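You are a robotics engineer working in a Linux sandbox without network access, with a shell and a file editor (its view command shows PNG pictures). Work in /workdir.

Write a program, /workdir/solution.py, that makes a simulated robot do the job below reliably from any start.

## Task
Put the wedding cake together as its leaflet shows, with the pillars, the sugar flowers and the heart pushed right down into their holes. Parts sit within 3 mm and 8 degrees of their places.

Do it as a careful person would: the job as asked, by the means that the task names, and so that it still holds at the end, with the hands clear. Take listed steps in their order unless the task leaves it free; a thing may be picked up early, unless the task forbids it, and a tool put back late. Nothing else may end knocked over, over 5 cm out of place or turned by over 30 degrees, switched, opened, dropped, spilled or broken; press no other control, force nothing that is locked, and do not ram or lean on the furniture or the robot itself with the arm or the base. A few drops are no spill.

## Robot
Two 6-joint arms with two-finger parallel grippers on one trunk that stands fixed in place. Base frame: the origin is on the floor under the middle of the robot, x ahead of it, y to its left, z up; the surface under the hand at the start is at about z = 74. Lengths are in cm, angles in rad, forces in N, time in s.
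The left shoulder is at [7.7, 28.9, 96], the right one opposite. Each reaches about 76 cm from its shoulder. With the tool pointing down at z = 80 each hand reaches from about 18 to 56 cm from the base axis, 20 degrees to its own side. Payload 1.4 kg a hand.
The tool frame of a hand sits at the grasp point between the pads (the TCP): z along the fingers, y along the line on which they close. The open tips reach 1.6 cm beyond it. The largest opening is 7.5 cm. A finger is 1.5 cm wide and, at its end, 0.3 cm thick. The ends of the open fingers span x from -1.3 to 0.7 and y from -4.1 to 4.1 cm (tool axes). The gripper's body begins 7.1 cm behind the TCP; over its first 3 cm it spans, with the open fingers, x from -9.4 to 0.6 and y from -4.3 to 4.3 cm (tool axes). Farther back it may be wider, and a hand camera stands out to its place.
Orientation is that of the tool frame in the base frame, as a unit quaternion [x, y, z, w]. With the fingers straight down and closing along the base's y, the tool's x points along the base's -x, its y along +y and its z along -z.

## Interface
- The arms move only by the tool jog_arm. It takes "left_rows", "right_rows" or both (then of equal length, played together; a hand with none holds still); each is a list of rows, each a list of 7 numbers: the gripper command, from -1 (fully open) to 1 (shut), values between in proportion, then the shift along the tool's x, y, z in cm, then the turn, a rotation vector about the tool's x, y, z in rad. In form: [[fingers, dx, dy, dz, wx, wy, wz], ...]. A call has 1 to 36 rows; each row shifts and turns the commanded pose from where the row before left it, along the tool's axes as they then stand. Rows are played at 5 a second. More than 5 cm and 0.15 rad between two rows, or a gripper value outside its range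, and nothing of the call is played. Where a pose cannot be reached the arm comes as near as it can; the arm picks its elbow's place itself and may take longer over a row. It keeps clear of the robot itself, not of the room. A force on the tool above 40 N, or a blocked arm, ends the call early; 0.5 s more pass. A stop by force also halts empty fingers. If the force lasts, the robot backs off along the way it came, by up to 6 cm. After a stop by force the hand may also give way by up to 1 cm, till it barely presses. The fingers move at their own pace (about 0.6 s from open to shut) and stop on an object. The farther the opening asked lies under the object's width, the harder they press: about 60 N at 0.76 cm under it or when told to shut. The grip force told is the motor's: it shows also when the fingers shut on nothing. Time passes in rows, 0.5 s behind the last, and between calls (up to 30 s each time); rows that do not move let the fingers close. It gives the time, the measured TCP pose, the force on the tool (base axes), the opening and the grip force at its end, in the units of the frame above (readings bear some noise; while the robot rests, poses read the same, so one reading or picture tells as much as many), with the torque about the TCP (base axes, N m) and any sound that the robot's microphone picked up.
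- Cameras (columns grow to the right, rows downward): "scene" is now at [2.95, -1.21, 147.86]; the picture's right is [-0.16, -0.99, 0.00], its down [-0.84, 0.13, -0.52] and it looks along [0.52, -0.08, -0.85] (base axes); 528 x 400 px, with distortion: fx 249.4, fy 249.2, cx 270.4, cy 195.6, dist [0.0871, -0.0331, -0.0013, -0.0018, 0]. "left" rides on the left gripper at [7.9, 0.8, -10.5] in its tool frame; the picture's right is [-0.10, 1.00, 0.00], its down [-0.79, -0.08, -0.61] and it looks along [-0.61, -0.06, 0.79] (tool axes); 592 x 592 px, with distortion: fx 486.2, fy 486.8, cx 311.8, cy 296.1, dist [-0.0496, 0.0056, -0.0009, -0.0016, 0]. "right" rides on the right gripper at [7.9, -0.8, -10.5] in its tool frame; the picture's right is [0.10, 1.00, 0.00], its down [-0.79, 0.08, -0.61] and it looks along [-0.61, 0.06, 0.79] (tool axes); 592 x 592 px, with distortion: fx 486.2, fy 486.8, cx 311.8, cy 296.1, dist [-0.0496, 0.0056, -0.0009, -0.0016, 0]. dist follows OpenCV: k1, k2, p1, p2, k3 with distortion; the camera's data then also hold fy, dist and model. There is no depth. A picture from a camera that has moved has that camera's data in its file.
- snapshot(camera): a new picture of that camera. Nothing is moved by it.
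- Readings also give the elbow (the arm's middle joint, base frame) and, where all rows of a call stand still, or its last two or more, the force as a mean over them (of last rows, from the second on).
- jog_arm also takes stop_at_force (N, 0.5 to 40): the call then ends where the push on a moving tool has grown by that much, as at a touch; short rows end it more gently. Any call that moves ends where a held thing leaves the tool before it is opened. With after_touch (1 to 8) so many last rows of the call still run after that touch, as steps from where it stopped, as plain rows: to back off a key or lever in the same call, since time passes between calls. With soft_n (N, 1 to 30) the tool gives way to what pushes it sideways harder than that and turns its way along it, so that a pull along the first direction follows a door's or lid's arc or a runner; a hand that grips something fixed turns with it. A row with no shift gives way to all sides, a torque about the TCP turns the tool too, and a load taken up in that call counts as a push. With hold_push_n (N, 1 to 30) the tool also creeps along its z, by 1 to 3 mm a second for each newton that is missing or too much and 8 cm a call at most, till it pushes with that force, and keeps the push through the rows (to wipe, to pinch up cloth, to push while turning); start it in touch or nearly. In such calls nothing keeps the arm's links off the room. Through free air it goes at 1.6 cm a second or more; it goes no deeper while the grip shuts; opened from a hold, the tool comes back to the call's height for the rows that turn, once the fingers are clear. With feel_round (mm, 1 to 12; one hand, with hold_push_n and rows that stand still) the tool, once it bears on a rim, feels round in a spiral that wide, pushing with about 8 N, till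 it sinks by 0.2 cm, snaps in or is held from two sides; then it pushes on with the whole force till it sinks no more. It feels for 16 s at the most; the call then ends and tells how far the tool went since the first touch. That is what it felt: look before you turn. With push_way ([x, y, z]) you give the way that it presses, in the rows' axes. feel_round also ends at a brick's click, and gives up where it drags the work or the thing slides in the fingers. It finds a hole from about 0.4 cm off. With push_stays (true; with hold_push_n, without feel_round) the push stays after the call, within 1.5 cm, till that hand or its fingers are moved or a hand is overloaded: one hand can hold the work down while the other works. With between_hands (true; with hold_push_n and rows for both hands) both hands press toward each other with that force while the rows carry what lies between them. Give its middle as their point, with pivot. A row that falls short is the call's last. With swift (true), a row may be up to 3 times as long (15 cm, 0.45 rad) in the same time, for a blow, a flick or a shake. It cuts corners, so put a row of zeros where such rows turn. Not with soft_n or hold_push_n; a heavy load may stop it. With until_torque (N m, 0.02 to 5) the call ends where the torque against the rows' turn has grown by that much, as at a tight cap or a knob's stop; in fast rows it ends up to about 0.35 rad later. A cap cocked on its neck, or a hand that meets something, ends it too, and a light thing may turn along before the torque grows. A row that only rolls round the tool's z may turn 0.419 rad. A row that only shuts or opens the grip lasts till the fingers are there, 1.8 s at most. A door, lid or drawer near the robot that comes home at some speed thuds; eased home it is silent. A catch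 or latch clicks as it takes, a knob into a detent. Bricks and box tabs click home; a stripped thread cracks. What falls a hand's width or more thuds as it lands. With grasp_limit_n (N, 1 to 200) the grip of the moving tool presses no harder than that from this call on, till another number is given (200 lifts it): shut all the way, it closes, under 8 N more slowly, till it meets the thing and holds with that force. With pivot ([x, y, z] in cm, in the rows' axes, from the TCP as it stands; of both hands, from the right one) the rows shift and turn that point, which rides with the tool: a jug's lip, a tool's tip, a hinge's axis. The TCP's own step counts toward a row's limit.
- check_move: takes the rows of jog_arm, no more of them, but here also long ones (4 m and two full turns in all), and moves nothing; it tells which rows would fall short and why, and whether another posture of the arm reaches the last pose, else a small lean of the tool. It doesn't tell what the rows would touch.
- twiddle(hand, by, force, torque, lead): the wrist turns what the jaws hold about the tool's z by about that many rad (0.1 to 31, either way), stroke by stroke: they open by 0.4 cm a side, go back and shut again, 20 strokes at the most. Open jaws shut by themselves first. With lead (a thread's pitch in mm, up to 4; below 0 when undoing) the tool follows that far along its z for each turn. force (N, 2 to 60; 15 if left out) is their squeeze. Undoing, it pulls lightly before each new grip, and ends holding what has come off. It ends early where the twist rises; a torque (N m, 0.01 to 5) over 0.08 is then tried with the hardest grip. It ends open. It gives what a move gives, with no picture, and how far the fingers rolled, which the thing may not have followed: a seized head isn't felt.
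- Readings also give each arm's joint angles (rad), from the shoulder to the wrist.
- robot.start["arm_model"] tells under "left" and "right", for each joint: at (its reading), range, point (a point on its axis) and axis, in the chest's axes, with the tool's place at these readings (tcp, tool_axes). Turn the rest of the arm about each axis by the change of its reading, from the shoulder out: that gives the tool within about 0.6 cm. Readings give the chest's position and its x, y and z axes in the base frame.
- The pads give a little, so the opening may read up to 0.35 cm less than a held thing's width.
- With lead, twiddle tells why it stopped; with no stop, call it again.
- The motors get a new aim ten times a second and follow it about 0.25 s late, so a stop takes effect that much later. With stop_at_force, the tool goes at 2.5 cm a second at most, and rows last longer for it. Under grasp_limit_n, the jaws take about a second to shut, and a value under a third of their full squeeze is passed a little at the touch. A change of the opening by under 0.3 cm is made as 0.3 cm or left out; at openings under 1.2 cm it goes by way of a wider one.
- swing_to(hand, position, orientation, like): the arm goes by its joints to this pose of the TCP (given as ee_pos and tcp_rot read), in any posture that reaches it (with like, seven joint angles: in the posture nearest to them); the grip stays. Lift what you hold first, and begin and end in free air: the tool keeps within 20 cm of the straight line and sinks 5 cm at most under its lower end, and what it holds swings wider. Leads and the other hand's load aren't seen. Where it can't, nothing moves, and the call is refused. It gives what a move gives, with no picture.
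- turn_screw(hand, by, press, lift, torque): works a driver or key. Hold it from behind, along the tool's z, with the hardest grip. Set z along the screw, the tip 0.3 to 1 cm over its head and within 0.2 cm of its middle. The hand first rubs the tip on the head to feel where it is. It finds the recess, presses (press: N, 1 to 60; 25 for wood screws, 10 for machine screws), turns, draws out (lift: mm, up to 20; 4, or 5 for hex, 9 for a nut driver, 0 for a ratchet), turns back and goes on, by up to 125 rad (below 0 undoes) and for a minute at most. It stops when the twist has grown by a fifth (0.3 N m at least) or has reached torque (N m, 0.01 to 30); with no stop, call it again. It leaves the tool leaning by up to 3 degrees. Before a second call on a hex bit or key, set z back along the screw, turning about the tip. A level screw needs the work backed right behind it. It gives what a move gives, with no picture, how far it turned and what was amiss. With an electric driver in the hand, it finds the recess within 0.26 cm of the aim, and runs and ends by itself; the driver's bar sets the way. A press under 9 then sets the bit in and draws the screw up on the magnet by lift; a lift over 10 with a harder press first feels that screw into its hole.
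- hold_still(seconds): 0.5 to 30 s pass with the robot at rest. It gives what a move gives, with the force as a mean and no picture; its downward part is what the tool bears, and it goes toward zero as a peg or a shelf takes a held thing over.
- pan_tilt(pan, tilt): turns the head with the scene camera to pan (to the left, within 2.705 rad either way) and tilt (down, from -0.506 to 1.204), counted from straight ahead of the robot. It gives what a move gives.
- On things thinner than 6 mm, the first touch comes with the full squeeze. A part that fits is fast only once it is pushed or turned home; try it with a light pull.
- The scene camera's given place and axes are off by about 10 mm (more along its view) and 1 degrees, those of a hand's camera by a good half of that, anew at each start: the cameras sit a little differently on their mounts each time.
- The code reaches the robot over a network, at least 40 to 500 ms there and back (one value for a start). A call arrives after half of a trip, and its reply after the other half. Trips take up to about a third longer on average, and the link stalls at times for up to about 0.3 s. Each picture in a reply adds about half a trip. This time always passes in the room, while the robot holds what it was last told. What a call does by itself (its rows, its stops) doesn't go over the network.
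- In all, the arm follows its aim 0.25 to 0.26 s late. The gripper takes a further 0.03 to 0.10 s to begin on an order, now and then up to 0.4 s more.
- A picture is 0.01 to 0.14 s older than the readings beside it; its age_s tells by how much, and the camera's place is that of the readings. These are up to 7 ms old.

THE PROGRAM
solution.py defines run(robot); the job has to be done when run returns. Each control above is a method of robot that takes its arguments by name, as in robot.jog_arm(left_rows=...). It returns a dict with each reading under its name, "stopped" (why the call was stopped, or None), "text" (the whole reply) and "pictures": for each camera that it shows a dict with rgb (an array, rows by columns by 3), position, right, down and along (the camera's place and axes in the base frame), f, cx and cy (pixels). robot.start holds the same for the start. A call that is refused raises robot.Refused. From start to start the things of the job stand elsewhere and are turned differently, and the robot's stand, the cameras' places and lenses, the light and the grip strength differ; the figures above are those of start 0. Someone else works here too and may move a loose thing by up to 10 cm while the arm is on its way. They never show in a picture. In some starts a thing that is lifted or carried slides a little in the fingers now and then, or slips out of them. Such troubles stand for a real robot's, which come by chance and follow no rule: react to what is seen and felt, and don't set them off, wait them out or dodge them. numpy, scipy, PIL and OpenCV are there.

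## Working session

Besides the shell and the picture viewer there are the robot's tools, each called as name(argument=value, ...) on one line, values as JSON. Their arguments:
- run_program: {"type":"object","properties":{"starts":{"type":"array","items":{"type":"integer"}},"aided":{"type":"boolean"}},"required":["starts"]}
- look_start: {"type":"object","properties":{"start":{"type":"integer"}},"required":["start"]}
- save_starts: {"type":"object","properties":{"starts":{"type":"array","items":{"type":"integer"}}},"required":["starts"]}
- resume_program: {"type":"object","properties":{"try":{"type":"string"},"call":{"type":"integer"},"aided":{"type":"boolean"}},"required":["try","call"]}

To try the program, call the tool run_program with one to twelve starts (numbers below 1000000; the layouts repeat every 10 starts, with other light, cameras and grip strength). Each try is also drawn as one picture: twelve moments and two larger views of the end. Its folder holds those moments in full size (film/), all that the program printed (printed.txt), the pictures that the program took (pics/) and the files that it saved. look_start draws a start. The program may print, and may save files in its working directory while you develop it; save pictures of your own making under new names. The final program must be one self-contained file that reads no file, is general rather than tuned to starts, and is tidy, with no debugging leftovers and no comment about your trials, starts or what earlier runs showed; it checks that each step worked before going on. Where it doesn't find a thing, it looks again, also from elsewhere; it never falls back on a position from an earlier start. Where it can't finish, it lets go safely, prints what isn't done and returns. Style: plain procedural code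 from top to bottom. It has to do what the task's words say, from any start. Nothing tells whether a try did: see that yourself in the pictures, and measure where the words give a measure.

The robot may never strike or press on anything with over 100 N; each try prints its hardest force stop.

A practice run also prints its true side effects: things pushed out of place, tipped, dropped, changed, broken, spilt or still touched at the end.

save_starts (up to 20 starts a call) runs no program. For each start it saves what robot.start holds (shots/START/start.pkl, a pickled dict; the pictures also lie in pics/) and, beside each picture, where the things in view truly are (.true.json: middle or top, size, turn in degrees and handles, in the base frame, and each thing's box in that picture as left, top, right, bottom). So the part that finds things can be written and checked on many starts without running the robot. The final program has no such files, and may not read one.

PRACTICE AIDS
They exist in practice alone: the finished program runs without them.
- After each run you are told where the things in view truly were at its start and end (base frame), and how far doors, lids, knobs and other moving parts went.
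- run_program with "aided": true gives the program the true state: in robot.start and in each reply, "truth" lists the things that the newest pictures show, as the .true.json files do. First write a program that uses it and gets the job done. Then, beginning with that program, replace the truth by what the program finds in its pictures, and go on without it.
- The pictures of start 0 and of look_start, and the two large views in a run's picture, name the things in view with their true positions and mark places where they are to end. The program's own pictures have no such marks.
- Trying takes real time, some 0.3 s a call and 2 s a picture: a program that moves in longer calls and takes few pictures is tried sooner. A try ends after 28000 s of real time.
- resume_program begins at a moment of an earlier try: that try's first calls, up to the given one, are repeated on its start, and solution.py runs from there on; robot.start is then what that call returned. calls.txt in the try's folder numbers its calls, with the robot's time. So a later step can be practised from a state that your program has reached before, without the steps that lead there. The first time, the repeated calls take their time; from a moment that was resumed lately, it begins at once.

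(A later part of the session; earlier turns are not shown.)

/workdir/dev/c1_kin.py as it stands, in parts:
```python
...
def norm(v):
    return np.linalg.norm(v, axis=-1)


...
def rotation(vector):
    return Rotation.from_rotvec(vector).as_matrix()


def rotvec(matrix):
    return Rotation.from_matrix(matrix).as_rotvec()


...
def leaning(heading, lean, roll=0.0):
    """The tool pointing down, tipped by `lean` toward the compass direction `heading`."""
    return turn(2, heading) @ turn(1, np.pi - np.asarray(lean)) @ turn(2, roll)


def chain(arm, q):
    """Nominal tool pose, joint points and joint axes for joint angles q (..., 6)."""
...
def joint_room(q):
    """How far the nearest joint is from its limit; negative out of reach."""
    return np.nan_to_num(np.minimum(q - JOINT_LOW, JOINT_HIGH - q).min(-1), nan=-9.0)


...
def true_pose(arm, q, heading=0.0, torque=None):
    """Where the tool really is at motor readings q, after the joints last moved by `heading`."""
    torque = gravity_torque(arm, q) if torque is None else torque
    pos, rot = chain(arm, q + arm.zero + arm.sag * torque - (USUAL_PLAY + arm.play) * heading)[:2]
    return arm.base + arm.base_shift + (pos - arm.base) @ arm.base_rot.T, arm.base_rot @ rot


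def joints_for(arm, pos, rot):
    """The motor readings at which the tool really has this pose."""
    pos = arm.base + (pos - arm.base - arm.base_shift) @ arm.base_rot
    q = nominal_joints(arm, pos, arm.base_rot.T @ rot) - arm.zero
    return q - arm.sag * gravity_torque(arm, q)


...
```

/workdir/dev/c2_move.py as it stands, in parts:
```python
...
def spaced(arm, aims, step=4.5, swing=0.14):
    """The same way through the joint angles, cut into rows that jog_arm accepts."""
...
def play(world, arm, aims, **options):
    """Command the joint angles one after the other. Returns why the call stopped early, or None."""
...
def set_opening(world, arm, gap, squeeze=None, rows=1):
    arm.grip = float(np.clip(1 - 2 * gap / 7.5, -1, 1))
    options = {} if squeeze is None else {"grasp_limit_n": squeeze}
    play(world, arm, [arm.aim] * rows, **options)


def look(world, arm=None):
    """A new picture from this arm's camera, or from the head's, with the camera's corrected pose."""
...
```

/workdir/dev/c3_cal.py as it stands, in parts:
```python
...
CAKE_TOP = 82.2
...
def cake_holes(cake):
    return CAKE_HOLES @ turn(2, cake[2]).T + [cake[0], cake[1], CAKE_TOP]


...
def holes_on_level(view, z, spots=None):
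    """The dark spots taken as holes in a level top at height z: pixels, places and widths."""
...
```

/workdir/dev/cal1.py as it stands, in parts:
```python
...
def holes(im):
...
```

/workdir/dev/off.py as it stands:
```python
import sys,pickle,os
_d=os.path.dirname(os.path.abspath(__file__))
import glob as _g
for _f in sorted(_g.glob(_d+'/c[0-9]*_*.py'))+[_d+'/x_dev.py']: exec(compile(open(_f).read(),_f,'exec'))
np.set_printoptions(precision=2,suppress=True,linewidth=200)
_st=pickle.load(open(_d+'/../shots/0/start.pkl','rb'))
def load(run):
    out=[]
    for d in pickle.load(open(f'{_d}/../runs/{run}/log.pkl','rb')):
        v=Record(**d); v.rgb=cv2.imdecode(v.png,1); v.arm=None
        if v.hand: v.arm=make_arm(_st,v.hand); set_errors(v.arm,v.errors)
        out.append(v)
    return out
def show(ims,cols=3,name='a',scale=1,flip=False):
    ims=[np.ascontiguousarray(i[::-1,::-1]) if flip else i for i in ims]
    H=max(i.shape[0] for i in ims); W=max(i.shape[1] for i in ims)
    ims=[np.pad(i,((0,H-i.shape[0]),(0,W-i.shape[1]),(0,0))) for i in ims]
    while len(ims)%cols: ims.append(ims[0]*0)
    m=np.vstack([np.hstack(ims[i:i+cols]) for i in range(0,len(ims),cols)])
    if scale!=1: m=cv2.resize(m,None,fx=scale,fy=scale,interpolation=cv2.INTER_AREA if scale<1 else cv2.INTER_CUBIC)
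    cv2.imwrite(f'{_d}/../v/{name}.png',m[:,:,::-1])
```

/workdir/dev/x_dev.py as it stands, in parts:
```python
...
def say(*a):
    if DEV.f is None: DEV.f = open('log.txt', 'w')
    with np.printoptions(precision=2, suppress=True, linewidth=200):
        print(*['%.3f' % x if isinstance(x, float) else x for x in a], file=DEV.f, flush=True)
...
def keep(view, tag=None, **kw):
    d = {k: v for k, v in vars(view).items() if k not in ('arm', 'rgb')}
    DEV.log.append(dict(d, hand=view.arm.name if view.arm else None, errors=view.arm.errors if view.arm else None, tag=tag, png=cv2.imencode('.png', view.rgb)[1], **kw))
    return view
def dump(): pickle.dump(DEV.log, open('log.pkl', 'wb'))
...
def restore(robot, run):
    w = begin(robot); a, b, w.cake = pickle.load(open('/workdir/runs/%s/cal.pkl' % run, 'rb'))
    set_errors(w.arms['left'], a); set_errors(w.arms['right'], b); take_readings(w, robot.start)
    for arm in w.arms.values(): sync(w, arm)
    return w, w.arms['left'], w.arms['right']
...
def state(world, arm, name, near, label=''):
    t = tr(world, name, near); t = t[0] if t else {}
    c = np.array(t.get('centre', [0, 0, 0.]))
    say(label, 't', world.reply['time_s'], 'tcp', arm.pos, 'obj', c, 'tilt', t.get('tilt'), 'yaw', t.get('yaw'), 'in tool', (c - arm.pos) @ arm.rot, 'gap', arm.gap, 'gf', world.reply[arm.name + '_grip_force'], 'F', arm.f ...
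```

```bash
cd /workdir/dev; ls ../runs/008_start3/film; python3 -c "
from off import *
import glob
fs=sorted(glob.glob('../runs/008_start3/film/*.png')); ims=[cv2.imread(f)[:,:,::-1] for f in fs]; print(ims[0].shape)
show([i[120:290,150:400] for i in ims],6,scale=1.2)"; sed -n '52,62p;128,140p' ../runs/008_start3/calls.txt | tr '\n' ';'
```

```text
00_56s.png
01_68s.png
02_79s.png
03_90s.png
04_102s.png
05_114s.png
06_136s.png
07_152s.png
08_169s.png
09_188s.png
10_209s.png
11_230s.png
(400, 640, 3)
52 60.5 s jog_arm;53 61.3 s swing_to;54 62.1 s swing_to;55 65.1 s jog_arm;56 66.4 s hold_still;57 67.5 s hold_still;58 68.6 s hold_still;59 69.7 s hold_still;60 70.8 s hold_still;61 72.0 s jog_arm;62 73.2 s jog_arm;128 152.8 s jog_arm;129 154.1 s jog_arm;130 155.3 s jog_arm;131 156.5 s jog_arm;132 157.7 s jog_arm;133 158.5 s jog_arm;134 159.3 s jog_arm;135 160.1 s jog_arm;136 160.9 s jog_arm;137 161.7 s jog_arm;138 162.5 s jog_arm;139 163.3 s jog_arm;140 164.2 s jog_arm;
```

View /workdir/v/a.png

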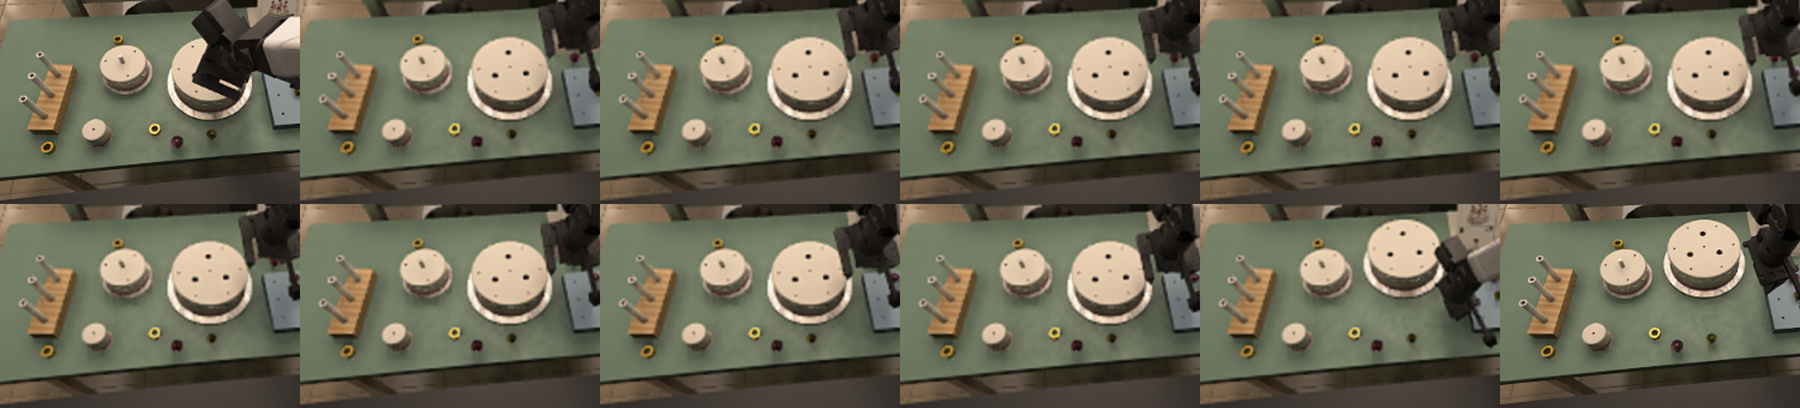

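```bash
cd /workdir/dev; cat >> x_dev.py <<'E'
def ease(world, arm, aims, speed=1.0, still=2, **kw):
    way = np.vstack([arm.aim, spaced(arm, aims, 1.0, .03)]); pos, rot = chain(arm, way)[:2]
    d = np.maximum(norm(np.diff(pos, axis=0)) / 4.5, norm(rotvec(rot[:-1].transpose(0, 2, 1) @ rot[1:])) / .14) + 1e-6
    s = np.r_[0, np.cumsum(d)]; v = [.3, .6]; n = int(np.ceil(s[-1] / speed + 2.2))
    k = np.arange(n); v = np.minimum(1, np.minimum((k + .6) / 2.2, (n - k - .4) / 3)); u = np.cumsum(v) / v.sum() * s[-1]
    q = np.column_stack([np.interp(u, s, way[:, j]) for j in range(6)])
    return play(world, arm, list(q) + [q[-1]] * still, **kw)
def goto(world, arm, pos, rot, straight=True, **kw):
    p0, R0 = true_pose(arm, arm.aim); w = rotvec(R0.T @ rot); s = np.linspace(0, 1, 9)[1:, None] if straight else np.ones((1, 1))
    q = joints_for(arm, p0 + s * (np.array(pos) - p0), R0 @ rotation(s * w)); assert joint_room(q).min() > 0, (pos, q)
    return ease(world, arm, q, **kw)
def jac(arm, point):
    pos, rot, P, A = chain(arm, arm.q + arm.zero); return np.cross(A, pos + rot @ point - P).T
W0 = np.array([.007, .022, .014, .014, .016, .014])
def nudge(world, arm, point, target, tol=.04, ztol=.15, tries=8):
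    for k in range(tries):
        miss = target - arm.pos - arm.rot @ point
        if norm(miss[:2]) < tol and abs(miss[2]) < ztol: break
        J = jac(arm, point); dq = np.zeros(6)
        if abs(miss[2]) > ztol: dq[[1, 3, 4]] = np.linalg.solve(J[:, [1, 3, 4]], miss)
        else: dq[[3, 4]] = np.linalg.solve(J[:2, [3, 4]], miss[:2])
        dq[np.abs(dq) * norm(J.T) < tol / 2] = 0; q = arm.q.copy()
        big = np.abs(dq) > .012
        play(world, arm, [q + np.sign(dq) * W0 + np.where(big, dq * 1.3, 2.2 * dq), q + dq + big * np.sign(dq) * W0 * .8, q + dq])
    return k, target - arm.pos - arm.rot @ point
E
cat > e5.py <<'E'
def run(robot):
    w, L, R = restore(robot, '006_start3'); G = np.array([0, 0, .7]); holes = cake_holes(w.cake); rng = np.random.default_rng(0)
    name = 'sugar rose'; H = np.array([43.8, -28.0, 78.3]); rot = leaning(0.15, .5); p = H - rot @ G
    goto(w, R, p + [0, 0, 12], rot, False); set_opening(w, R, 4.2); goto(w, R, p, rot); say(nudge(w, R, G, H, .08))
    set_opening(w, R, 0, 200, 3); tip = (np.array([43.8, -28, 74.8]) - R.pos) @ R.rot
    goto(w, R, p + [0, 0, 12], rot); rot = leaning(.5, .5); hole = holes[4]
    goto(w, R, hole - rot @ tip + [0, 0, 2], rot); v = keep(look(w, R)); state(w, R, name, R.pos, 'over')
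    px, pl, wd = holes_on_level(v, CAKE_TOP); say(pl - hole, wd)
    for k in range(48):
        off = np.array([*rng.uniform(-.33, .33, 2), 0]); amp = [0, 1.3, 1.9][k % 3]
        goto(w, R, hole + off - rot @ tip + [0, 0, .5], rot, still=1)
        J = jac(R, tip); drift = J[:, 1] / -J[2, 1]
        n, miss = nudge(w, R, tip, hole + off - .4 * drift, .05)
        t0 = R.pos + R.rot @ tip; land = t0 + drift * (t0[2] - CAKE_TOP) - hole; q = R.q.copy(); rows = []
        if k < 6: keep(look(w, R))
        total = (t0[2] - CAKE_TOP + .55) / -J[2, 1]
        for i in range(10):
            d = np.zeros(6); d[1] = W0[1] + total * min(1, (i + 1) / 4); a = amp * min(1, i / 4) * (i < 9)
            d[3] = a * W0[3] * np.cos(i * 2.2); d[4] = a * W0[4] * np.sin(i * 2.2); rows.append(q + d)
        play(w, R, rows); t1 = R.pos + R.rot @ tip - hole
        say('trial', k, 'amp', amp, 'n', n, 'land', land[:2], 'end', t1, 'F', R.force)
        if k < 6: keep(look(w, R))
        q = R.q.copy(); q[1] -= W0[1] + (.7 - t1[2]) / -J[2, 1]; play(w, R, [q])
    keep(look(w, R)); state(w, R, name, R.pos, 'end'); dump()
E
cd ..; ./mk dev/c1_kin.py dev/c2_move.py dev/c3_cal.py dev/x_dev.py dev/e5.py
```

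```text
(no output)
```

resume_program(try="runs/006_start3", call=52, aided=true)

```text
start 3: the program ran to its end; ended at 616 s after 420 calls; force stops 0; side effects: cake rose6 is still touched; picture: runs/009_start3/film.png
truly, at the start (base frame, cm): bottom cake tier middle [45.5, -5.0, 78.1], turned -90.0 degrees; middle cake tier middle [50.0, 17.9, 78.7], turned -71.0 degrees; top cake tier middle [31.9, 24.1, 76.6], turned -147.0 degrees; cake pillar middle [37.3, 36.9, 80.7], turned -97.0 degrees; pillar collar middle [62.3, 21.3, 74.8], turned -114.0 degrees; cake pillar middle [43.2, 36.2, 80.7], turned -97.0 degrees; pillar collar middle [32.2, 10.3, 74.8], turned 9.0 degrees; cake pillar middle [49.2, 35.6, 80.7], turned -97.0 degrees; pillar collar middle [29.9, 35.9, 74.8], turned 8.0 degrees; sugar rose middle [49.6, -43.0, 76.2], turned 149.0 degrees; sugar rose middle [50.2, -24.1, 76.2], turned -104.0 degrees; sugar rose middle [28.6, -50.0, 75.0], turned -96.0 degrees; sugar rose middle [27.5, 4.6, 76.2], turned -7.0 degrees; sugar rose middle [32.9, -42.2, 76.1], turned 58.0 degrees; sugar rose middle [43.8, -28.0, 77.0], turned -90.0 degrees; sugar rosebud middle [28.7, -4.0, 76.1], turned -23.0 degrees
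truly, at the end (base frame, cm): bottom cake tier middle [45.5, -5.0, 78.1], turned -90.0 degrees; middle cake tier middle [50.0, 17.9, 78.7], turned -71.0 degrees; top cake tier middle [31.9, 24.1, 76.6], turned -147.0 degrees; cake pillar middle [37.3, 36.9, 80.7], turned -97.0 degrees; pillar collar middle [62.3, 21.3, 74.8], turned -114.0 degrees; cake pillar middle [43.2, 36.2, 80.7], turned -97.0 degrees; pillar collar middle [32.2, 10.3, 74.8], turned 9.0 degrees; cake pillar middle [49.2, 35.6, 80.7], turned -97.0 degrees; pillar collar middle [29.9, 35.9, 74.8], turned 8.0 degrees; sugar rose middle [49.6, -43.0, 76.2], turned 149.0 degrees; sugar rose middle [50.2, -24.1, 76.2], turned -104.0 degrees; sugar rose middle [27.5, 4.6, 76.2], turned -7.0 degrees; sugar rose middle [32.9, -42.3, 76.1], turned 59.0 degrees; sugar rose middle [45.0, -13.5, 85.5], turned -78.0 degrees; sugar rosebud middle [28.7, -4.0, 76.1], turned -23.0 degrees; sugar rosebud middle [38.2, -28.0, 76.8], turned -52.0 degrees
```

```bash
cd /workdir; grep -v trial runs/009*/log.txt; grep trial runs/009*/log.txt | sort -k4,4 -s | cut -c6-
```

```text
(1, array([-0.01,  0.07,  0.04]))
over t 75.200 tcp [ 44.52 -13.67  88.38] obj [27.5  4.6 76.2] tilt 0 yaw -7.000 in tool [11.42 24.03  7.97] gap 2.670 gf 51.600 F [-3.9 -2.  -0.8] [] None
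[[-2.48  4.01  0.  ]
 [-0.08 -0.04  0.  ]
 [-0.21  8.04  0.  ]
 [ 4.39  8.1   0.  ]
 [ 6.77 12.19  0.  ]] [1.68 0.61 0.61 1.7  0.6 ]
end t 615.500 tcp [ 45.73 -12.79  86.7 ] obj [ 45.  -13.5  85.3] tilt 27 yaw -78.000 in tool [ 1.56 -0.28  0.71] gap 2.580 gf 52.500 F [ 1.6  0.3 -1.7] [] None
 0 amp 0 n 7 land [ 0.09 -0.18] end [ 0.16  0.06 -0.26] F [-1.2 -1.6  1.7]
 3 amp 0 n 7 land [0.03 0.15] end [-0.02  0.12 -0.34] F [-1.8 -0.3  1.3]
 6 amp 0 n 7 land [ 0.23 -0.34] end [ 0.12 -0.38 -0.4 ] F [-1.9 -0.2  0.6]
 9 amp 0 n 4 land [-0.12 -0.08] end [-0.22 -0.13 -0.45] F [-2.5 -0.2  4.6]
 12 amp 0 n 3 land [ 0.06 -0.1 ] end [-0.07 -0.2  -0.46] F [-1.  -1.   7.7]
 15 amp 0 n 7 land [ 0.06 -0.01] end [-0.14 -0.15 -0.46] F [-0.8 -1.   0.9]
 18 amp 0 n 1 land [-0.02  0.21] end [-0.17  0.08 -0.51] F [-1.4 -1.4  5. ]
 21 amp 0 n 4 land [ 0.09 -0.07] end [-0.12 -0.17 -0.6 ] F [-0.6 -0.3 -0.3]
 24 amp 0 n 3 land [-0.27  0.23] end [-0.46  0.1  -0.62] F [-1.6 -0.3  1. ]
 27 amp 0 n 3 land [-0.17 -0.22] end [-0.38 -0.39 -0.66] F [-1.8 -1.7  6.6]
 30 amp 0 n 2 land [-0.03 -0.18] end [-0.25 -0.2  -0.7 ] F [-2.2 -1.   4.9]
 33 amp 0 n 7 land [-0.18  0.28] end [-0.48  0.2  -0.73] F [-0.1 -1.1  1.7]
 36 amp 0 n 7 land [-0.04  0.35] end [-0.34  0.31 -0.78] F [-2.3 -1.7  5.4]
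 39 amp 0 n 7 land [ 0.34 -0.  ] end [ 0.05 -0.11 -0.83] F [-1.9  0.3  2.3]
 42 amp 0 n 7 land [-0.15  0.06] end [-0.4  -0.03 -0.92] F [-0.6  0.1  1. ]
 45 amp 0 n 7 land [0.34 0.37] end [ 0.02  0.29 -0.85] F [-2.  -0.9  5.5]
 1 amp 1.300 n 7 land [-0.32 -0.32] end [-0.11 -0.24 -0.33] F [-1.4 -1.3  2.6]
 4 amp 1.300 n 3 land [0.05 0.31] end [ 0.    0.24 -0.38] F [-2.8 -0.7  1.2]
 7 amp 1.300 n 7 land [ 0.11 -0.25] end [-0.   -0.28 -0.41] F [-2.2 -0.8  5. ]
 10 amp 1.300 n 3 land [-0.35 -0.29] end [-0.48 -0.39 -0.48] F [-3.  -0.6  2.5]
 13 amp 1.300 n 5 land [0.39 0.36] end [ 0.24  0.33 -0.45] F [-1.1 -0.5  2.4]
 16 amp 1.300 n 3 land [-0.24  0.16] end [-0.42  0.12 -0.55] F [-2.2 -0.4  3.7]
 19 amp 1.300 n 7 land [ 0.27 -0.04] end [ 0.12 -0.15 -0.57] F [-2.4 -0.7  1.9]
 22 amp 1.300 n 3 land [-0.01  0.25] end [-0.21  0.2  -0.62] F [-1.1  0.1  5.3]
 25 amp 1.300 n 3 land [ 0.23 -0.12] end [-0.01 -0.2  -0.64] F [-2.5 -1.8 -0.3]
 28 amp 1.300 n 6 land [-0.04  0.2 ] end [-0.22  0.09 -0.65] F [0.2 0.5 1.3]
 31 amp 1.300 n 4 land [-0.29  0.07] end [-0.5  -0.03 -0.7 ] F [-1.7 -0.7  5.6]
 34 amp 1.300 n 2 land [-0.06 -0.28] end [-0.43 -0.42 -0.81] F [-1.  -1.1  5.6]
 37 amp 1.300 n 1 land [ 0.05 -0.03] end [-0.19 -0.17 -0.8 ] F [-2.  -0.5 -0.1]
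 40 amp 1.300 n 7 land [ 0.22 -0.03] end [ 0.01 -0.09 -0.85] F [-1.6 -0.5  5.3]
 43 amp 1.300 n 7 land [0.21 0.29] end [-0.    0.19 -0.84] F [-0.3  0.3  1.3]
 46 amp 1.300 n 7 land [-0.22  0.27] end [-0.32  0.22 -0.88] F [-1.2 -0.8  0.5]
 2 amp 1.900 n 7 land [0.24 0.2 ] end [ 0.18  0.14 -0.3 ] F [-1.8 -1.1  2.9]
 5 amp 1.900 n 7 land [ 0.25 -0.39] end [ 0.14 -0.42 -0.38] F [-1.7 -1.   2.7]
 8 amp 1.900 n 2 land [0.24 0.  ] end [ 0.12 -0.03 -0.44] F [-2.3 -1.   1.4]
 11 amp 1.900 n 7 land [0.12 0.04] end [-0.02 -0.02 -0.47] F [-2.7 -0.4  0.7]
 14 amp 1.900 n 4 land [0.13 0.11] end [ 0.01  0.08 -0.53] F [-1.4 -2.   0.9]
 17 amp 1.900 n 2 land [ 0.04 -0.11] end [-0.14 -0.26 -0.56] F [-1.1 -0.4  4.9]
 20 amp 1.900 n 1 land [ 0.1  -0.12] end [-0.1  -0.18 -0.57] F [-1.6 -0.4  2.5]
 23 amp 1.900 n 3 land [-0.19  0.06] end [-0.45  0.03 -0.59] F [-1.8 -1.1  1.2]
 26 amp 1.900 n 7 land [ 0.22 -0.26] end [-0.03 -0.25 -0.63] F [-0.7 -1.7  4.7]
 29 amp 1.900 n 3 land [-0.24 -0.3 ] end [-0.5  -0.36 -0.66] F [-1.2 -0.2  6.9]
 32 amp 1.900 n 3 land [-0.1   0.12] end [-0.29  0.07 -0.72] F [-1.4  0.3  6.7]
 35 amp 1.900 n 6 land [0.14 0.31] end [-0.09  0.26 -0.78] F [-1.1 -1.9  2.5]
 38 amp 1.900 n 7 land [0.15 0.36] end [-0.15  0.26 -0.87] F [-2.8 -1.3  2.5]
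 41 amp 1.900 n 4 land [0.08 0.23] end [-0.18  0.14 -0.84] F [-0.8 -0.6  5.3]
 44 amp 1.900 n 5 land [-0.27  0.15] end [-0.67  0.06 -0.93] F [ 0.5 -0.3  2.3]
 47 amp 1.900 n 7 land [0.33 0.26] end [ 0.17  0.19 -0.86] F [0.  0.3 1.7]
```

```bash
cd /workdir; ls; ls dev runs; wc -l dev/*.py; cat mk; nproc; free -g
```

```text
dev
mk
mont.py
pics
runs
shots
solution.py
start0
v
dev:
c1_kin.py
c2_move.py
c3_cal.py
cal1.py
cal2.py
cal3.py
cal4.py
cal5.py
calV.pkl
e1.py
e2.py
e3.py
e4.py
e5.py
kin.py
off.py
t.py
x_dev.py

runs:
002_start1
003_start3
004_start3
005_start1
005_start3
005_start6
006_start3
007_start3
008_start3
009_start3
  150 dev/c1_kin.py
  101 dev/c2_move.py
  126 dev/c3_cal.py
   56 dev/cal1.py
   44 dev/cal2.py
   23 dev/cal3.py
   32 dev/cal4.py
   16 dev/cal5.py
   26 dev/e1.py
   28 dev/e2.py
   18 dev/e3.py
   27 dev/e4.py
   24 dev/e5.py
   73 dev/kin.py
   21 dev/off.py
   12 dev/t.py
  102 dev/x_dev.py
  879 total
#!/bin/bash
cat "$@" > /workdir/solution.py
2
               total        used        free      shared  buff/cache   available
Mem:               3           0           3           0           0           3
Swap:              0           0           0
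```

```bash
cd /workdir; cat dev/c1_kin.py dev/c2_move.py
```

```text
from types import SimpleNamespace as Record

import cv2
import numpy as np
from scipy.optimize import least_squares
from scipy.spatial.transform import Rotation

# Lengths are in cm, angles in rad, forces in N.

HANDS = ("left", "right")
UP = np.array([0.0, 0.0, 1.0])
TABLE_Z = 74.0

# The arm: shoulder offset, upper arm, forearm, wrist link, and the TCP as seen from the wrist.
SHOULDER, UPPER_ARM, FOREARM, WRIST = 2.0, 26.4, 25.225, 7.4
TOOL = np.array([4.4, 0.0, 16.63])
ELBOW_BEND = 0.2402
JOINT_LOW = np.array([-2.4, -1.535, 0.0, -1.296, -1.536, -2.059])
JOINT_HIGH = np.array([2.4, 2.059, 2.814, 1.776, 1.536, 2.059])
FINGERTIP = np.array([0.48, 3.97, 1.6])

# The errors that calibration finds for each arm: name, count and expected size.
ERRORS = (("cam_shift", [0.7] * 3), ("cam_turn", [0.01] * 3), ("zero", [0.035] * 6),
          ("sag", [1e-6, 0.003, 0.004, 0.006, 0.006, 1e-6]), ("play", [0.001] * 6),
          ("base_shift", [0.25] * 3), ("base_turn", [0.004] * 2))
ERROR_SIZE = np.concatenate([size for _, size in ERRORS])
USUAL_PLAY = np.array([0.0024, 0.0014, 0.0006, 0.0009, 0.001, 0.002])


def unit(v):
    v = np.asarray(v, float)
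    return v / np.maximum(np.linalg.norm(v, axis=-1, keepdims=True), 1e-9)


def norm(v):
    return np.linalg.norm(v, axis=-1)


def turn(axis, angle):
    """Rotation matrices about the x (0), y (1) or z (2) axis."""
    angle = np.asarray(angle, float)
    i, j = (axis + 1) % 3, (axis + 2) % 3
    m = np.zeros(angle.shape + (3, 3))
    m[..., axis, axis] = 1
    m[..., i, i] = m[..., j, j] = np.cos(angle)
    m[..., j, i] = np.sin(angle)
    m[..., i, j] = -m[..., j, i]
    return m


def rotation(vector):
    return Rotation.from_rotvec(vector).as_matrix()


def rotvec(matrix):
    return Rotation.from_matrix(matrix).as_rotvec()


def apply(matrices, vectors):
    return (matrices @ np.asarray(vectors, float)[..., None])[..., 0]


def leaning(heading, lean, roll=0.0):
    """The tool pointing down, tipped by `lean` toward the compass direction `heading`."""
    return turn(2, heading) @ turn(1, np.pi - np.asarray(lean)) @ turn(2, roll)


def chain(arm, q):
    """Nominal tool pose, joint points and joint axes for joint angles q (..., 6)."""
    r1 = turn(2, q[..., 0])
    r2 = r1 @ turn(1, q[..., 1])
    r3 = r2 @ turn(1, q[..., 2])
    r4 = r3 @ turn(1, q[..., 3])
    rot = r4 @ turn(0, q[..., 4]) @ turn(2, q[..., 5])
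    shoulder = arm.base + SHOULDER * r1[..., 0]
    elbow = shoulder + UPPER_ARM * r2[..., 2]
    knuckle = elbow + FOREARM * r3[..., 2]
    wrist = knuckle + WRIST * r4[..., 2]
    points = np.stack([arm.base + 0 * wrist, shoulder, elbow, knuckle, wrist, wrist], -2)
    axes = np.stack([r1[..., 2], r1[..., 1], r1[..., 1], r1[..., 1], r4[..., 0], rot[..., 2]], -2)
    return wrist + rot @ TOOL, rot, points, axes


def nominal_joints(arm, pos, rot):
    """Joint angles for nominal tool poses; NaN where the arm is too short."""
    w = pos - rot @ TOOL - arm.base
    q0 = np.arctan2(w[..., 1], w[..., 0])
    m = turn(2, -q0) @ rot
    pitch = (np.arctan2(m[..., 0, 2], m[..., 2, 2]) + 1) % (2 * np.pi) - 1
    r = np.hypot(w[..., 0], w[..., 1]) - SHOULDER - WRIST * np.sin(pitch)
    z = w[..., 2] - WRIST * np.cos(pitch)
    c = (r * r + z * z - UPPER_ARM ** 2 - FOREARM ** 2) / (2 * UPPER_ARM * FOREARM)
    q2 = np.where(np.abs(c) <= 1, np.arccos(np.clip(c, -1, 1)), np.nan)
    q1 = np.arctan2(r, z) - np.arctan2(FOREARM * np.sin(q2), UPPER_ARM + FOREARM * np.cos(q2))
    return np.stack([q0, q1, q2, pitch - q1 - q2, np.arcsin(np.clip(-m[..., 1, 2], -1, 1)),
                     np.arctan2(m[..., 1, 0], m[..., 1, 1])], -1)


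def joint_room(q):
    """How far the nearest joint is from its limit; negative out of reach."""
    return np.nan_to_num(np.minimum(q - JOINT_LOW, JOINT_HIGH - q).min(-1), nan=-9.0)


def gravity_torque(arm, q):
    _, rot, points, axes = chain(arm, q)
    middles = [(points[..., i, :] + points[..., i + 1, :]) / 2 for i in (1, 2, 3)]
    middles += [points[..., 4, :] + reach * rot[..., 2] for reach in (1.0, 6.5)]
    torque = np.zeros(q.shape)
    for link, (mass, middle) in enumerate(zip((1.3, 0.9, 0.45, 0.35, 0.8), middles)):
        lever = middle[..., None, :] - points
        torque += (np.arange(6) <= link + 1) * 0.0981 * mass * (
            lever[..., 0] * axes[..., 1] - lever[..., 1] * axes[..., 0])
    return torque


def set_errors(arm, values):
    arm.errors = values
    parts = np.split(values, np.cumsum([len(size) for _, size in ERRORS])[:-1])
    for (name, _), part in zip(ERRORS, parts):
        setattr(arm, name, part)
    arm.base_rot = rotation([*arm.base_turn, 0])
    arm.cam_pos = arm.mount_pos + arm.cam_shift
    arm.cam_rot = arm.mount_rot @ rotation(arm.cam_turn)


def true_pose(arm, q, heading=0.0, torque=None):
    """Where the tool really is at motor readings q, after the joints last moved by `heading`."""
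    torque = gravity_torque(arm, q) if torque is None else torque
    pos, rot = chain(arm, q + arm.zero + arm.sag * torque - (USUAL_PLAY + arm.play) * heading)[:2]
    return arm.base + arm.base_shift + (pos - arm.base) @ arm.base_rot.T, arm.base_rot @ rot


def joints_for(arm, pos, rot):
    """The motor readings at which the tool really has this pose."""
    pos = arm.base + (pos - arm.base - arm.base_shift) @ arm.base_rot
    q = nominal_joints(arm, pos, arm.base_rot.T @ rot) - arm.zero
    return q - arm.sag * gravity_torque(arm, q)


def make_arm(start, hand):
    side = 1 if hand == "left" else -1
    along = unit([-0.609, -0.0597 * side, 0.791])
    right = unit(np.cross(np.cross(along, [-0.0977 * side, 0.9952, 0]), along))
    first, second = start["arm_model"][hand]["point"][:2]
    arm = Record(name=hand, side=side, base=np.array([*first[:2], second[2]]) + start["chest position"],
                 mount_pos=np.array([7.92, 0.79 * side, -10.47]),
                 mount_rot=np.column_stack([right, np.cross(along, right), along]),
                 q=None, heading=np.zeros(6), grip=-1.0, sights=[], tips=None, load=None)
    set_errors(arm, np.zeros(len(ERROR_SIZE)))
    return arm


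# ---------------------------------------------------------------- moving and looking

def take_readings(world, reply):
    world.reply = reply
    for arm in world.arms.values():
        q = nominal_joints(arm, np.array(reply[arm.name + "_ee_pos"]),
                           Rotation.from_quat(reply[arm.name + "_tcp_rot"]).as_matrix())
        if arm.q is not None:
            arm.heading = np.where(np.abs(q - arm.q) > 0.004, np.sign(q - arm.q), arm.heading)
        arm.q = q
        arm.pos, arm.rot = true_pose(arm, q, arm.heading)
        arm.gap = reply[arm.name + "_finger_gap"]
        arm.force = np.array(reply[arm.name + "_force"])


def rows_through(arm, aims, grip):
    """Rows for jog_arm that lead the commanded pose through these joint angles."""
    pos, rot = chain(arm, np.vstack([arm.aim, aims]))[:2]
    back = rot[:-1].transpose(0, 2, 1)
    steps = np.hstack([apply(back, np.diff(pos, axis=0)), rotvec(back @ rot[1:])])
    return [[float(grip), *map(float, step)] for step in steps]


def spaced(arm, aims, step=4.5, swing=0.14):
    """The same way through the joint angles, cut into rows that jog_arm accepts."""
    out, last = [], arm.aim
    for aim in aims:
        way = np.linspace(last, aim, 9)
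        pos, rot = chain(arm, way)[:2]
        turns = norm(rotvec(rot[:-1].transpose(0, 2, 1) @ rot[1:]))
        count = int(np.ceil(8 * max(norm(np.diff(pos, axis=0)).max() / step, turns.max() / swing, 0.01)))
        out.extend(np.linspace(last, aim, count + 1)[1:])
        last = aim
    return np.array(out)


def play(world, arm, aims, **options):
    """Command the joint angles one after the other. Returns why the call stopped early, or None."""
    aims = spaced(arm, aims)
    for first in range(0, len(aims), 36):
        part = aims[first:first + 36]
        reply = world.robot.jog_arm(**{arm.name + "_rows": rows_through(arm, part, arm.grip)}, **options)
        arm.aim = part[-1]
        take_readings(world, reply)
        if reply["stopped"]:
            return reply["stopped"]
    return None


def set_opening(world, arm, gap, squeeze=None, rows=1):
    arm.grip = float(np.clip(1 - 2 * gap / 7.5, -1, 1))
    options = {} if squeeze is None else {"grasp_limit_n": squeeze}
    play(world, arm, [arm.aim] * rows, **options)


def look(world, arm=None):
    """A new picture from this arm's camera, or from the head's, with the camera's corrected pose."""
    name = arm.name if arm else "scene"
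    shot = world.robot.snapshot(camera=name)["pictures"][name]
    view = Record(arm=arm, rgb=np.asarray(shot["rgb"]), dist=np.array(shot.get("dist", np.zeros(5)), float),
                  matrix=np.array([[shot["f"], 0, shot["cx"]], [0, shot.get("fy", shot["f"]), shot["cy"]], [0, 0, 1]]),
                  pos=np.array(shot["position"], float), rot=np.column_stack([shot["right"], shot["down"], shot["along"]]))
    if arm:
        rot = view.rot @ arm.mount_rot.T
        view.q = nominal_joints(arm, view.pos - rot @ arm.mount_pos, rot)
        view.heading, view.gap = arm.heading, arm.gap
        place_view(view)
    return view


def place_view(view):
    view.tool_pos, view.tool_rot = true_pose(view.arm, view.q, view.heading)
    view.pos = view.tool_pos + view.tool_rot @ view.arm.cam_pos
    view.rot = view.tool_rot @ view.arm.cam_rot


def project(view, points):
    """Pixels of base-frame points (..., 3)."""
    local = (np.asarray(points, float) - view.pos) @ view.rot
    depth = np.maximum(local[..., 2], 0.5)
    x, y = np.clip(local[..., 0] / depth, -1.6, 1.6), np.clip(local[..., 1] / depth, -1.6, 1.6)
    k1, k2, p1, p2, k3 = view.dist
    r2 = x * x + y * y
    gain = 1 + r2 * (k1 + r2 * (k2 + r2 * k3))
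    u = x * gain + 2 * p1 * x * y + p2 * (r2 + 2 * x * x)
    v = y * gain + p1 * (r2 + 2 * y * y) + 2 * p2 * x * y
    return np.stack([view.matrix[0, 0] * u + view.matrix[0, 2], view.matrix[1, 1] * v + view.matrix[1, 2]], -1)


def straighten(view, pixels):
    """Pixels as points (x, y, 1) in the camera's frame."""
    flat = cv2.undistortPoints(np.asarray(pixels, float).reshape(-1, 1, 2), view.matrix, view.dist)
    return np.hstack([flat[:, 0], np.ones((len(flat), 1))])


def on_level(view, pixels, z):
    """Where the rays through these pixels meet the level plane at height z."""
    rays = straighten(view, pixels) @ view.rot.T
    return view.pos + rays * (z - view.pos[2]) / np.minimum(rays[:, 2:], -1e-3)
```

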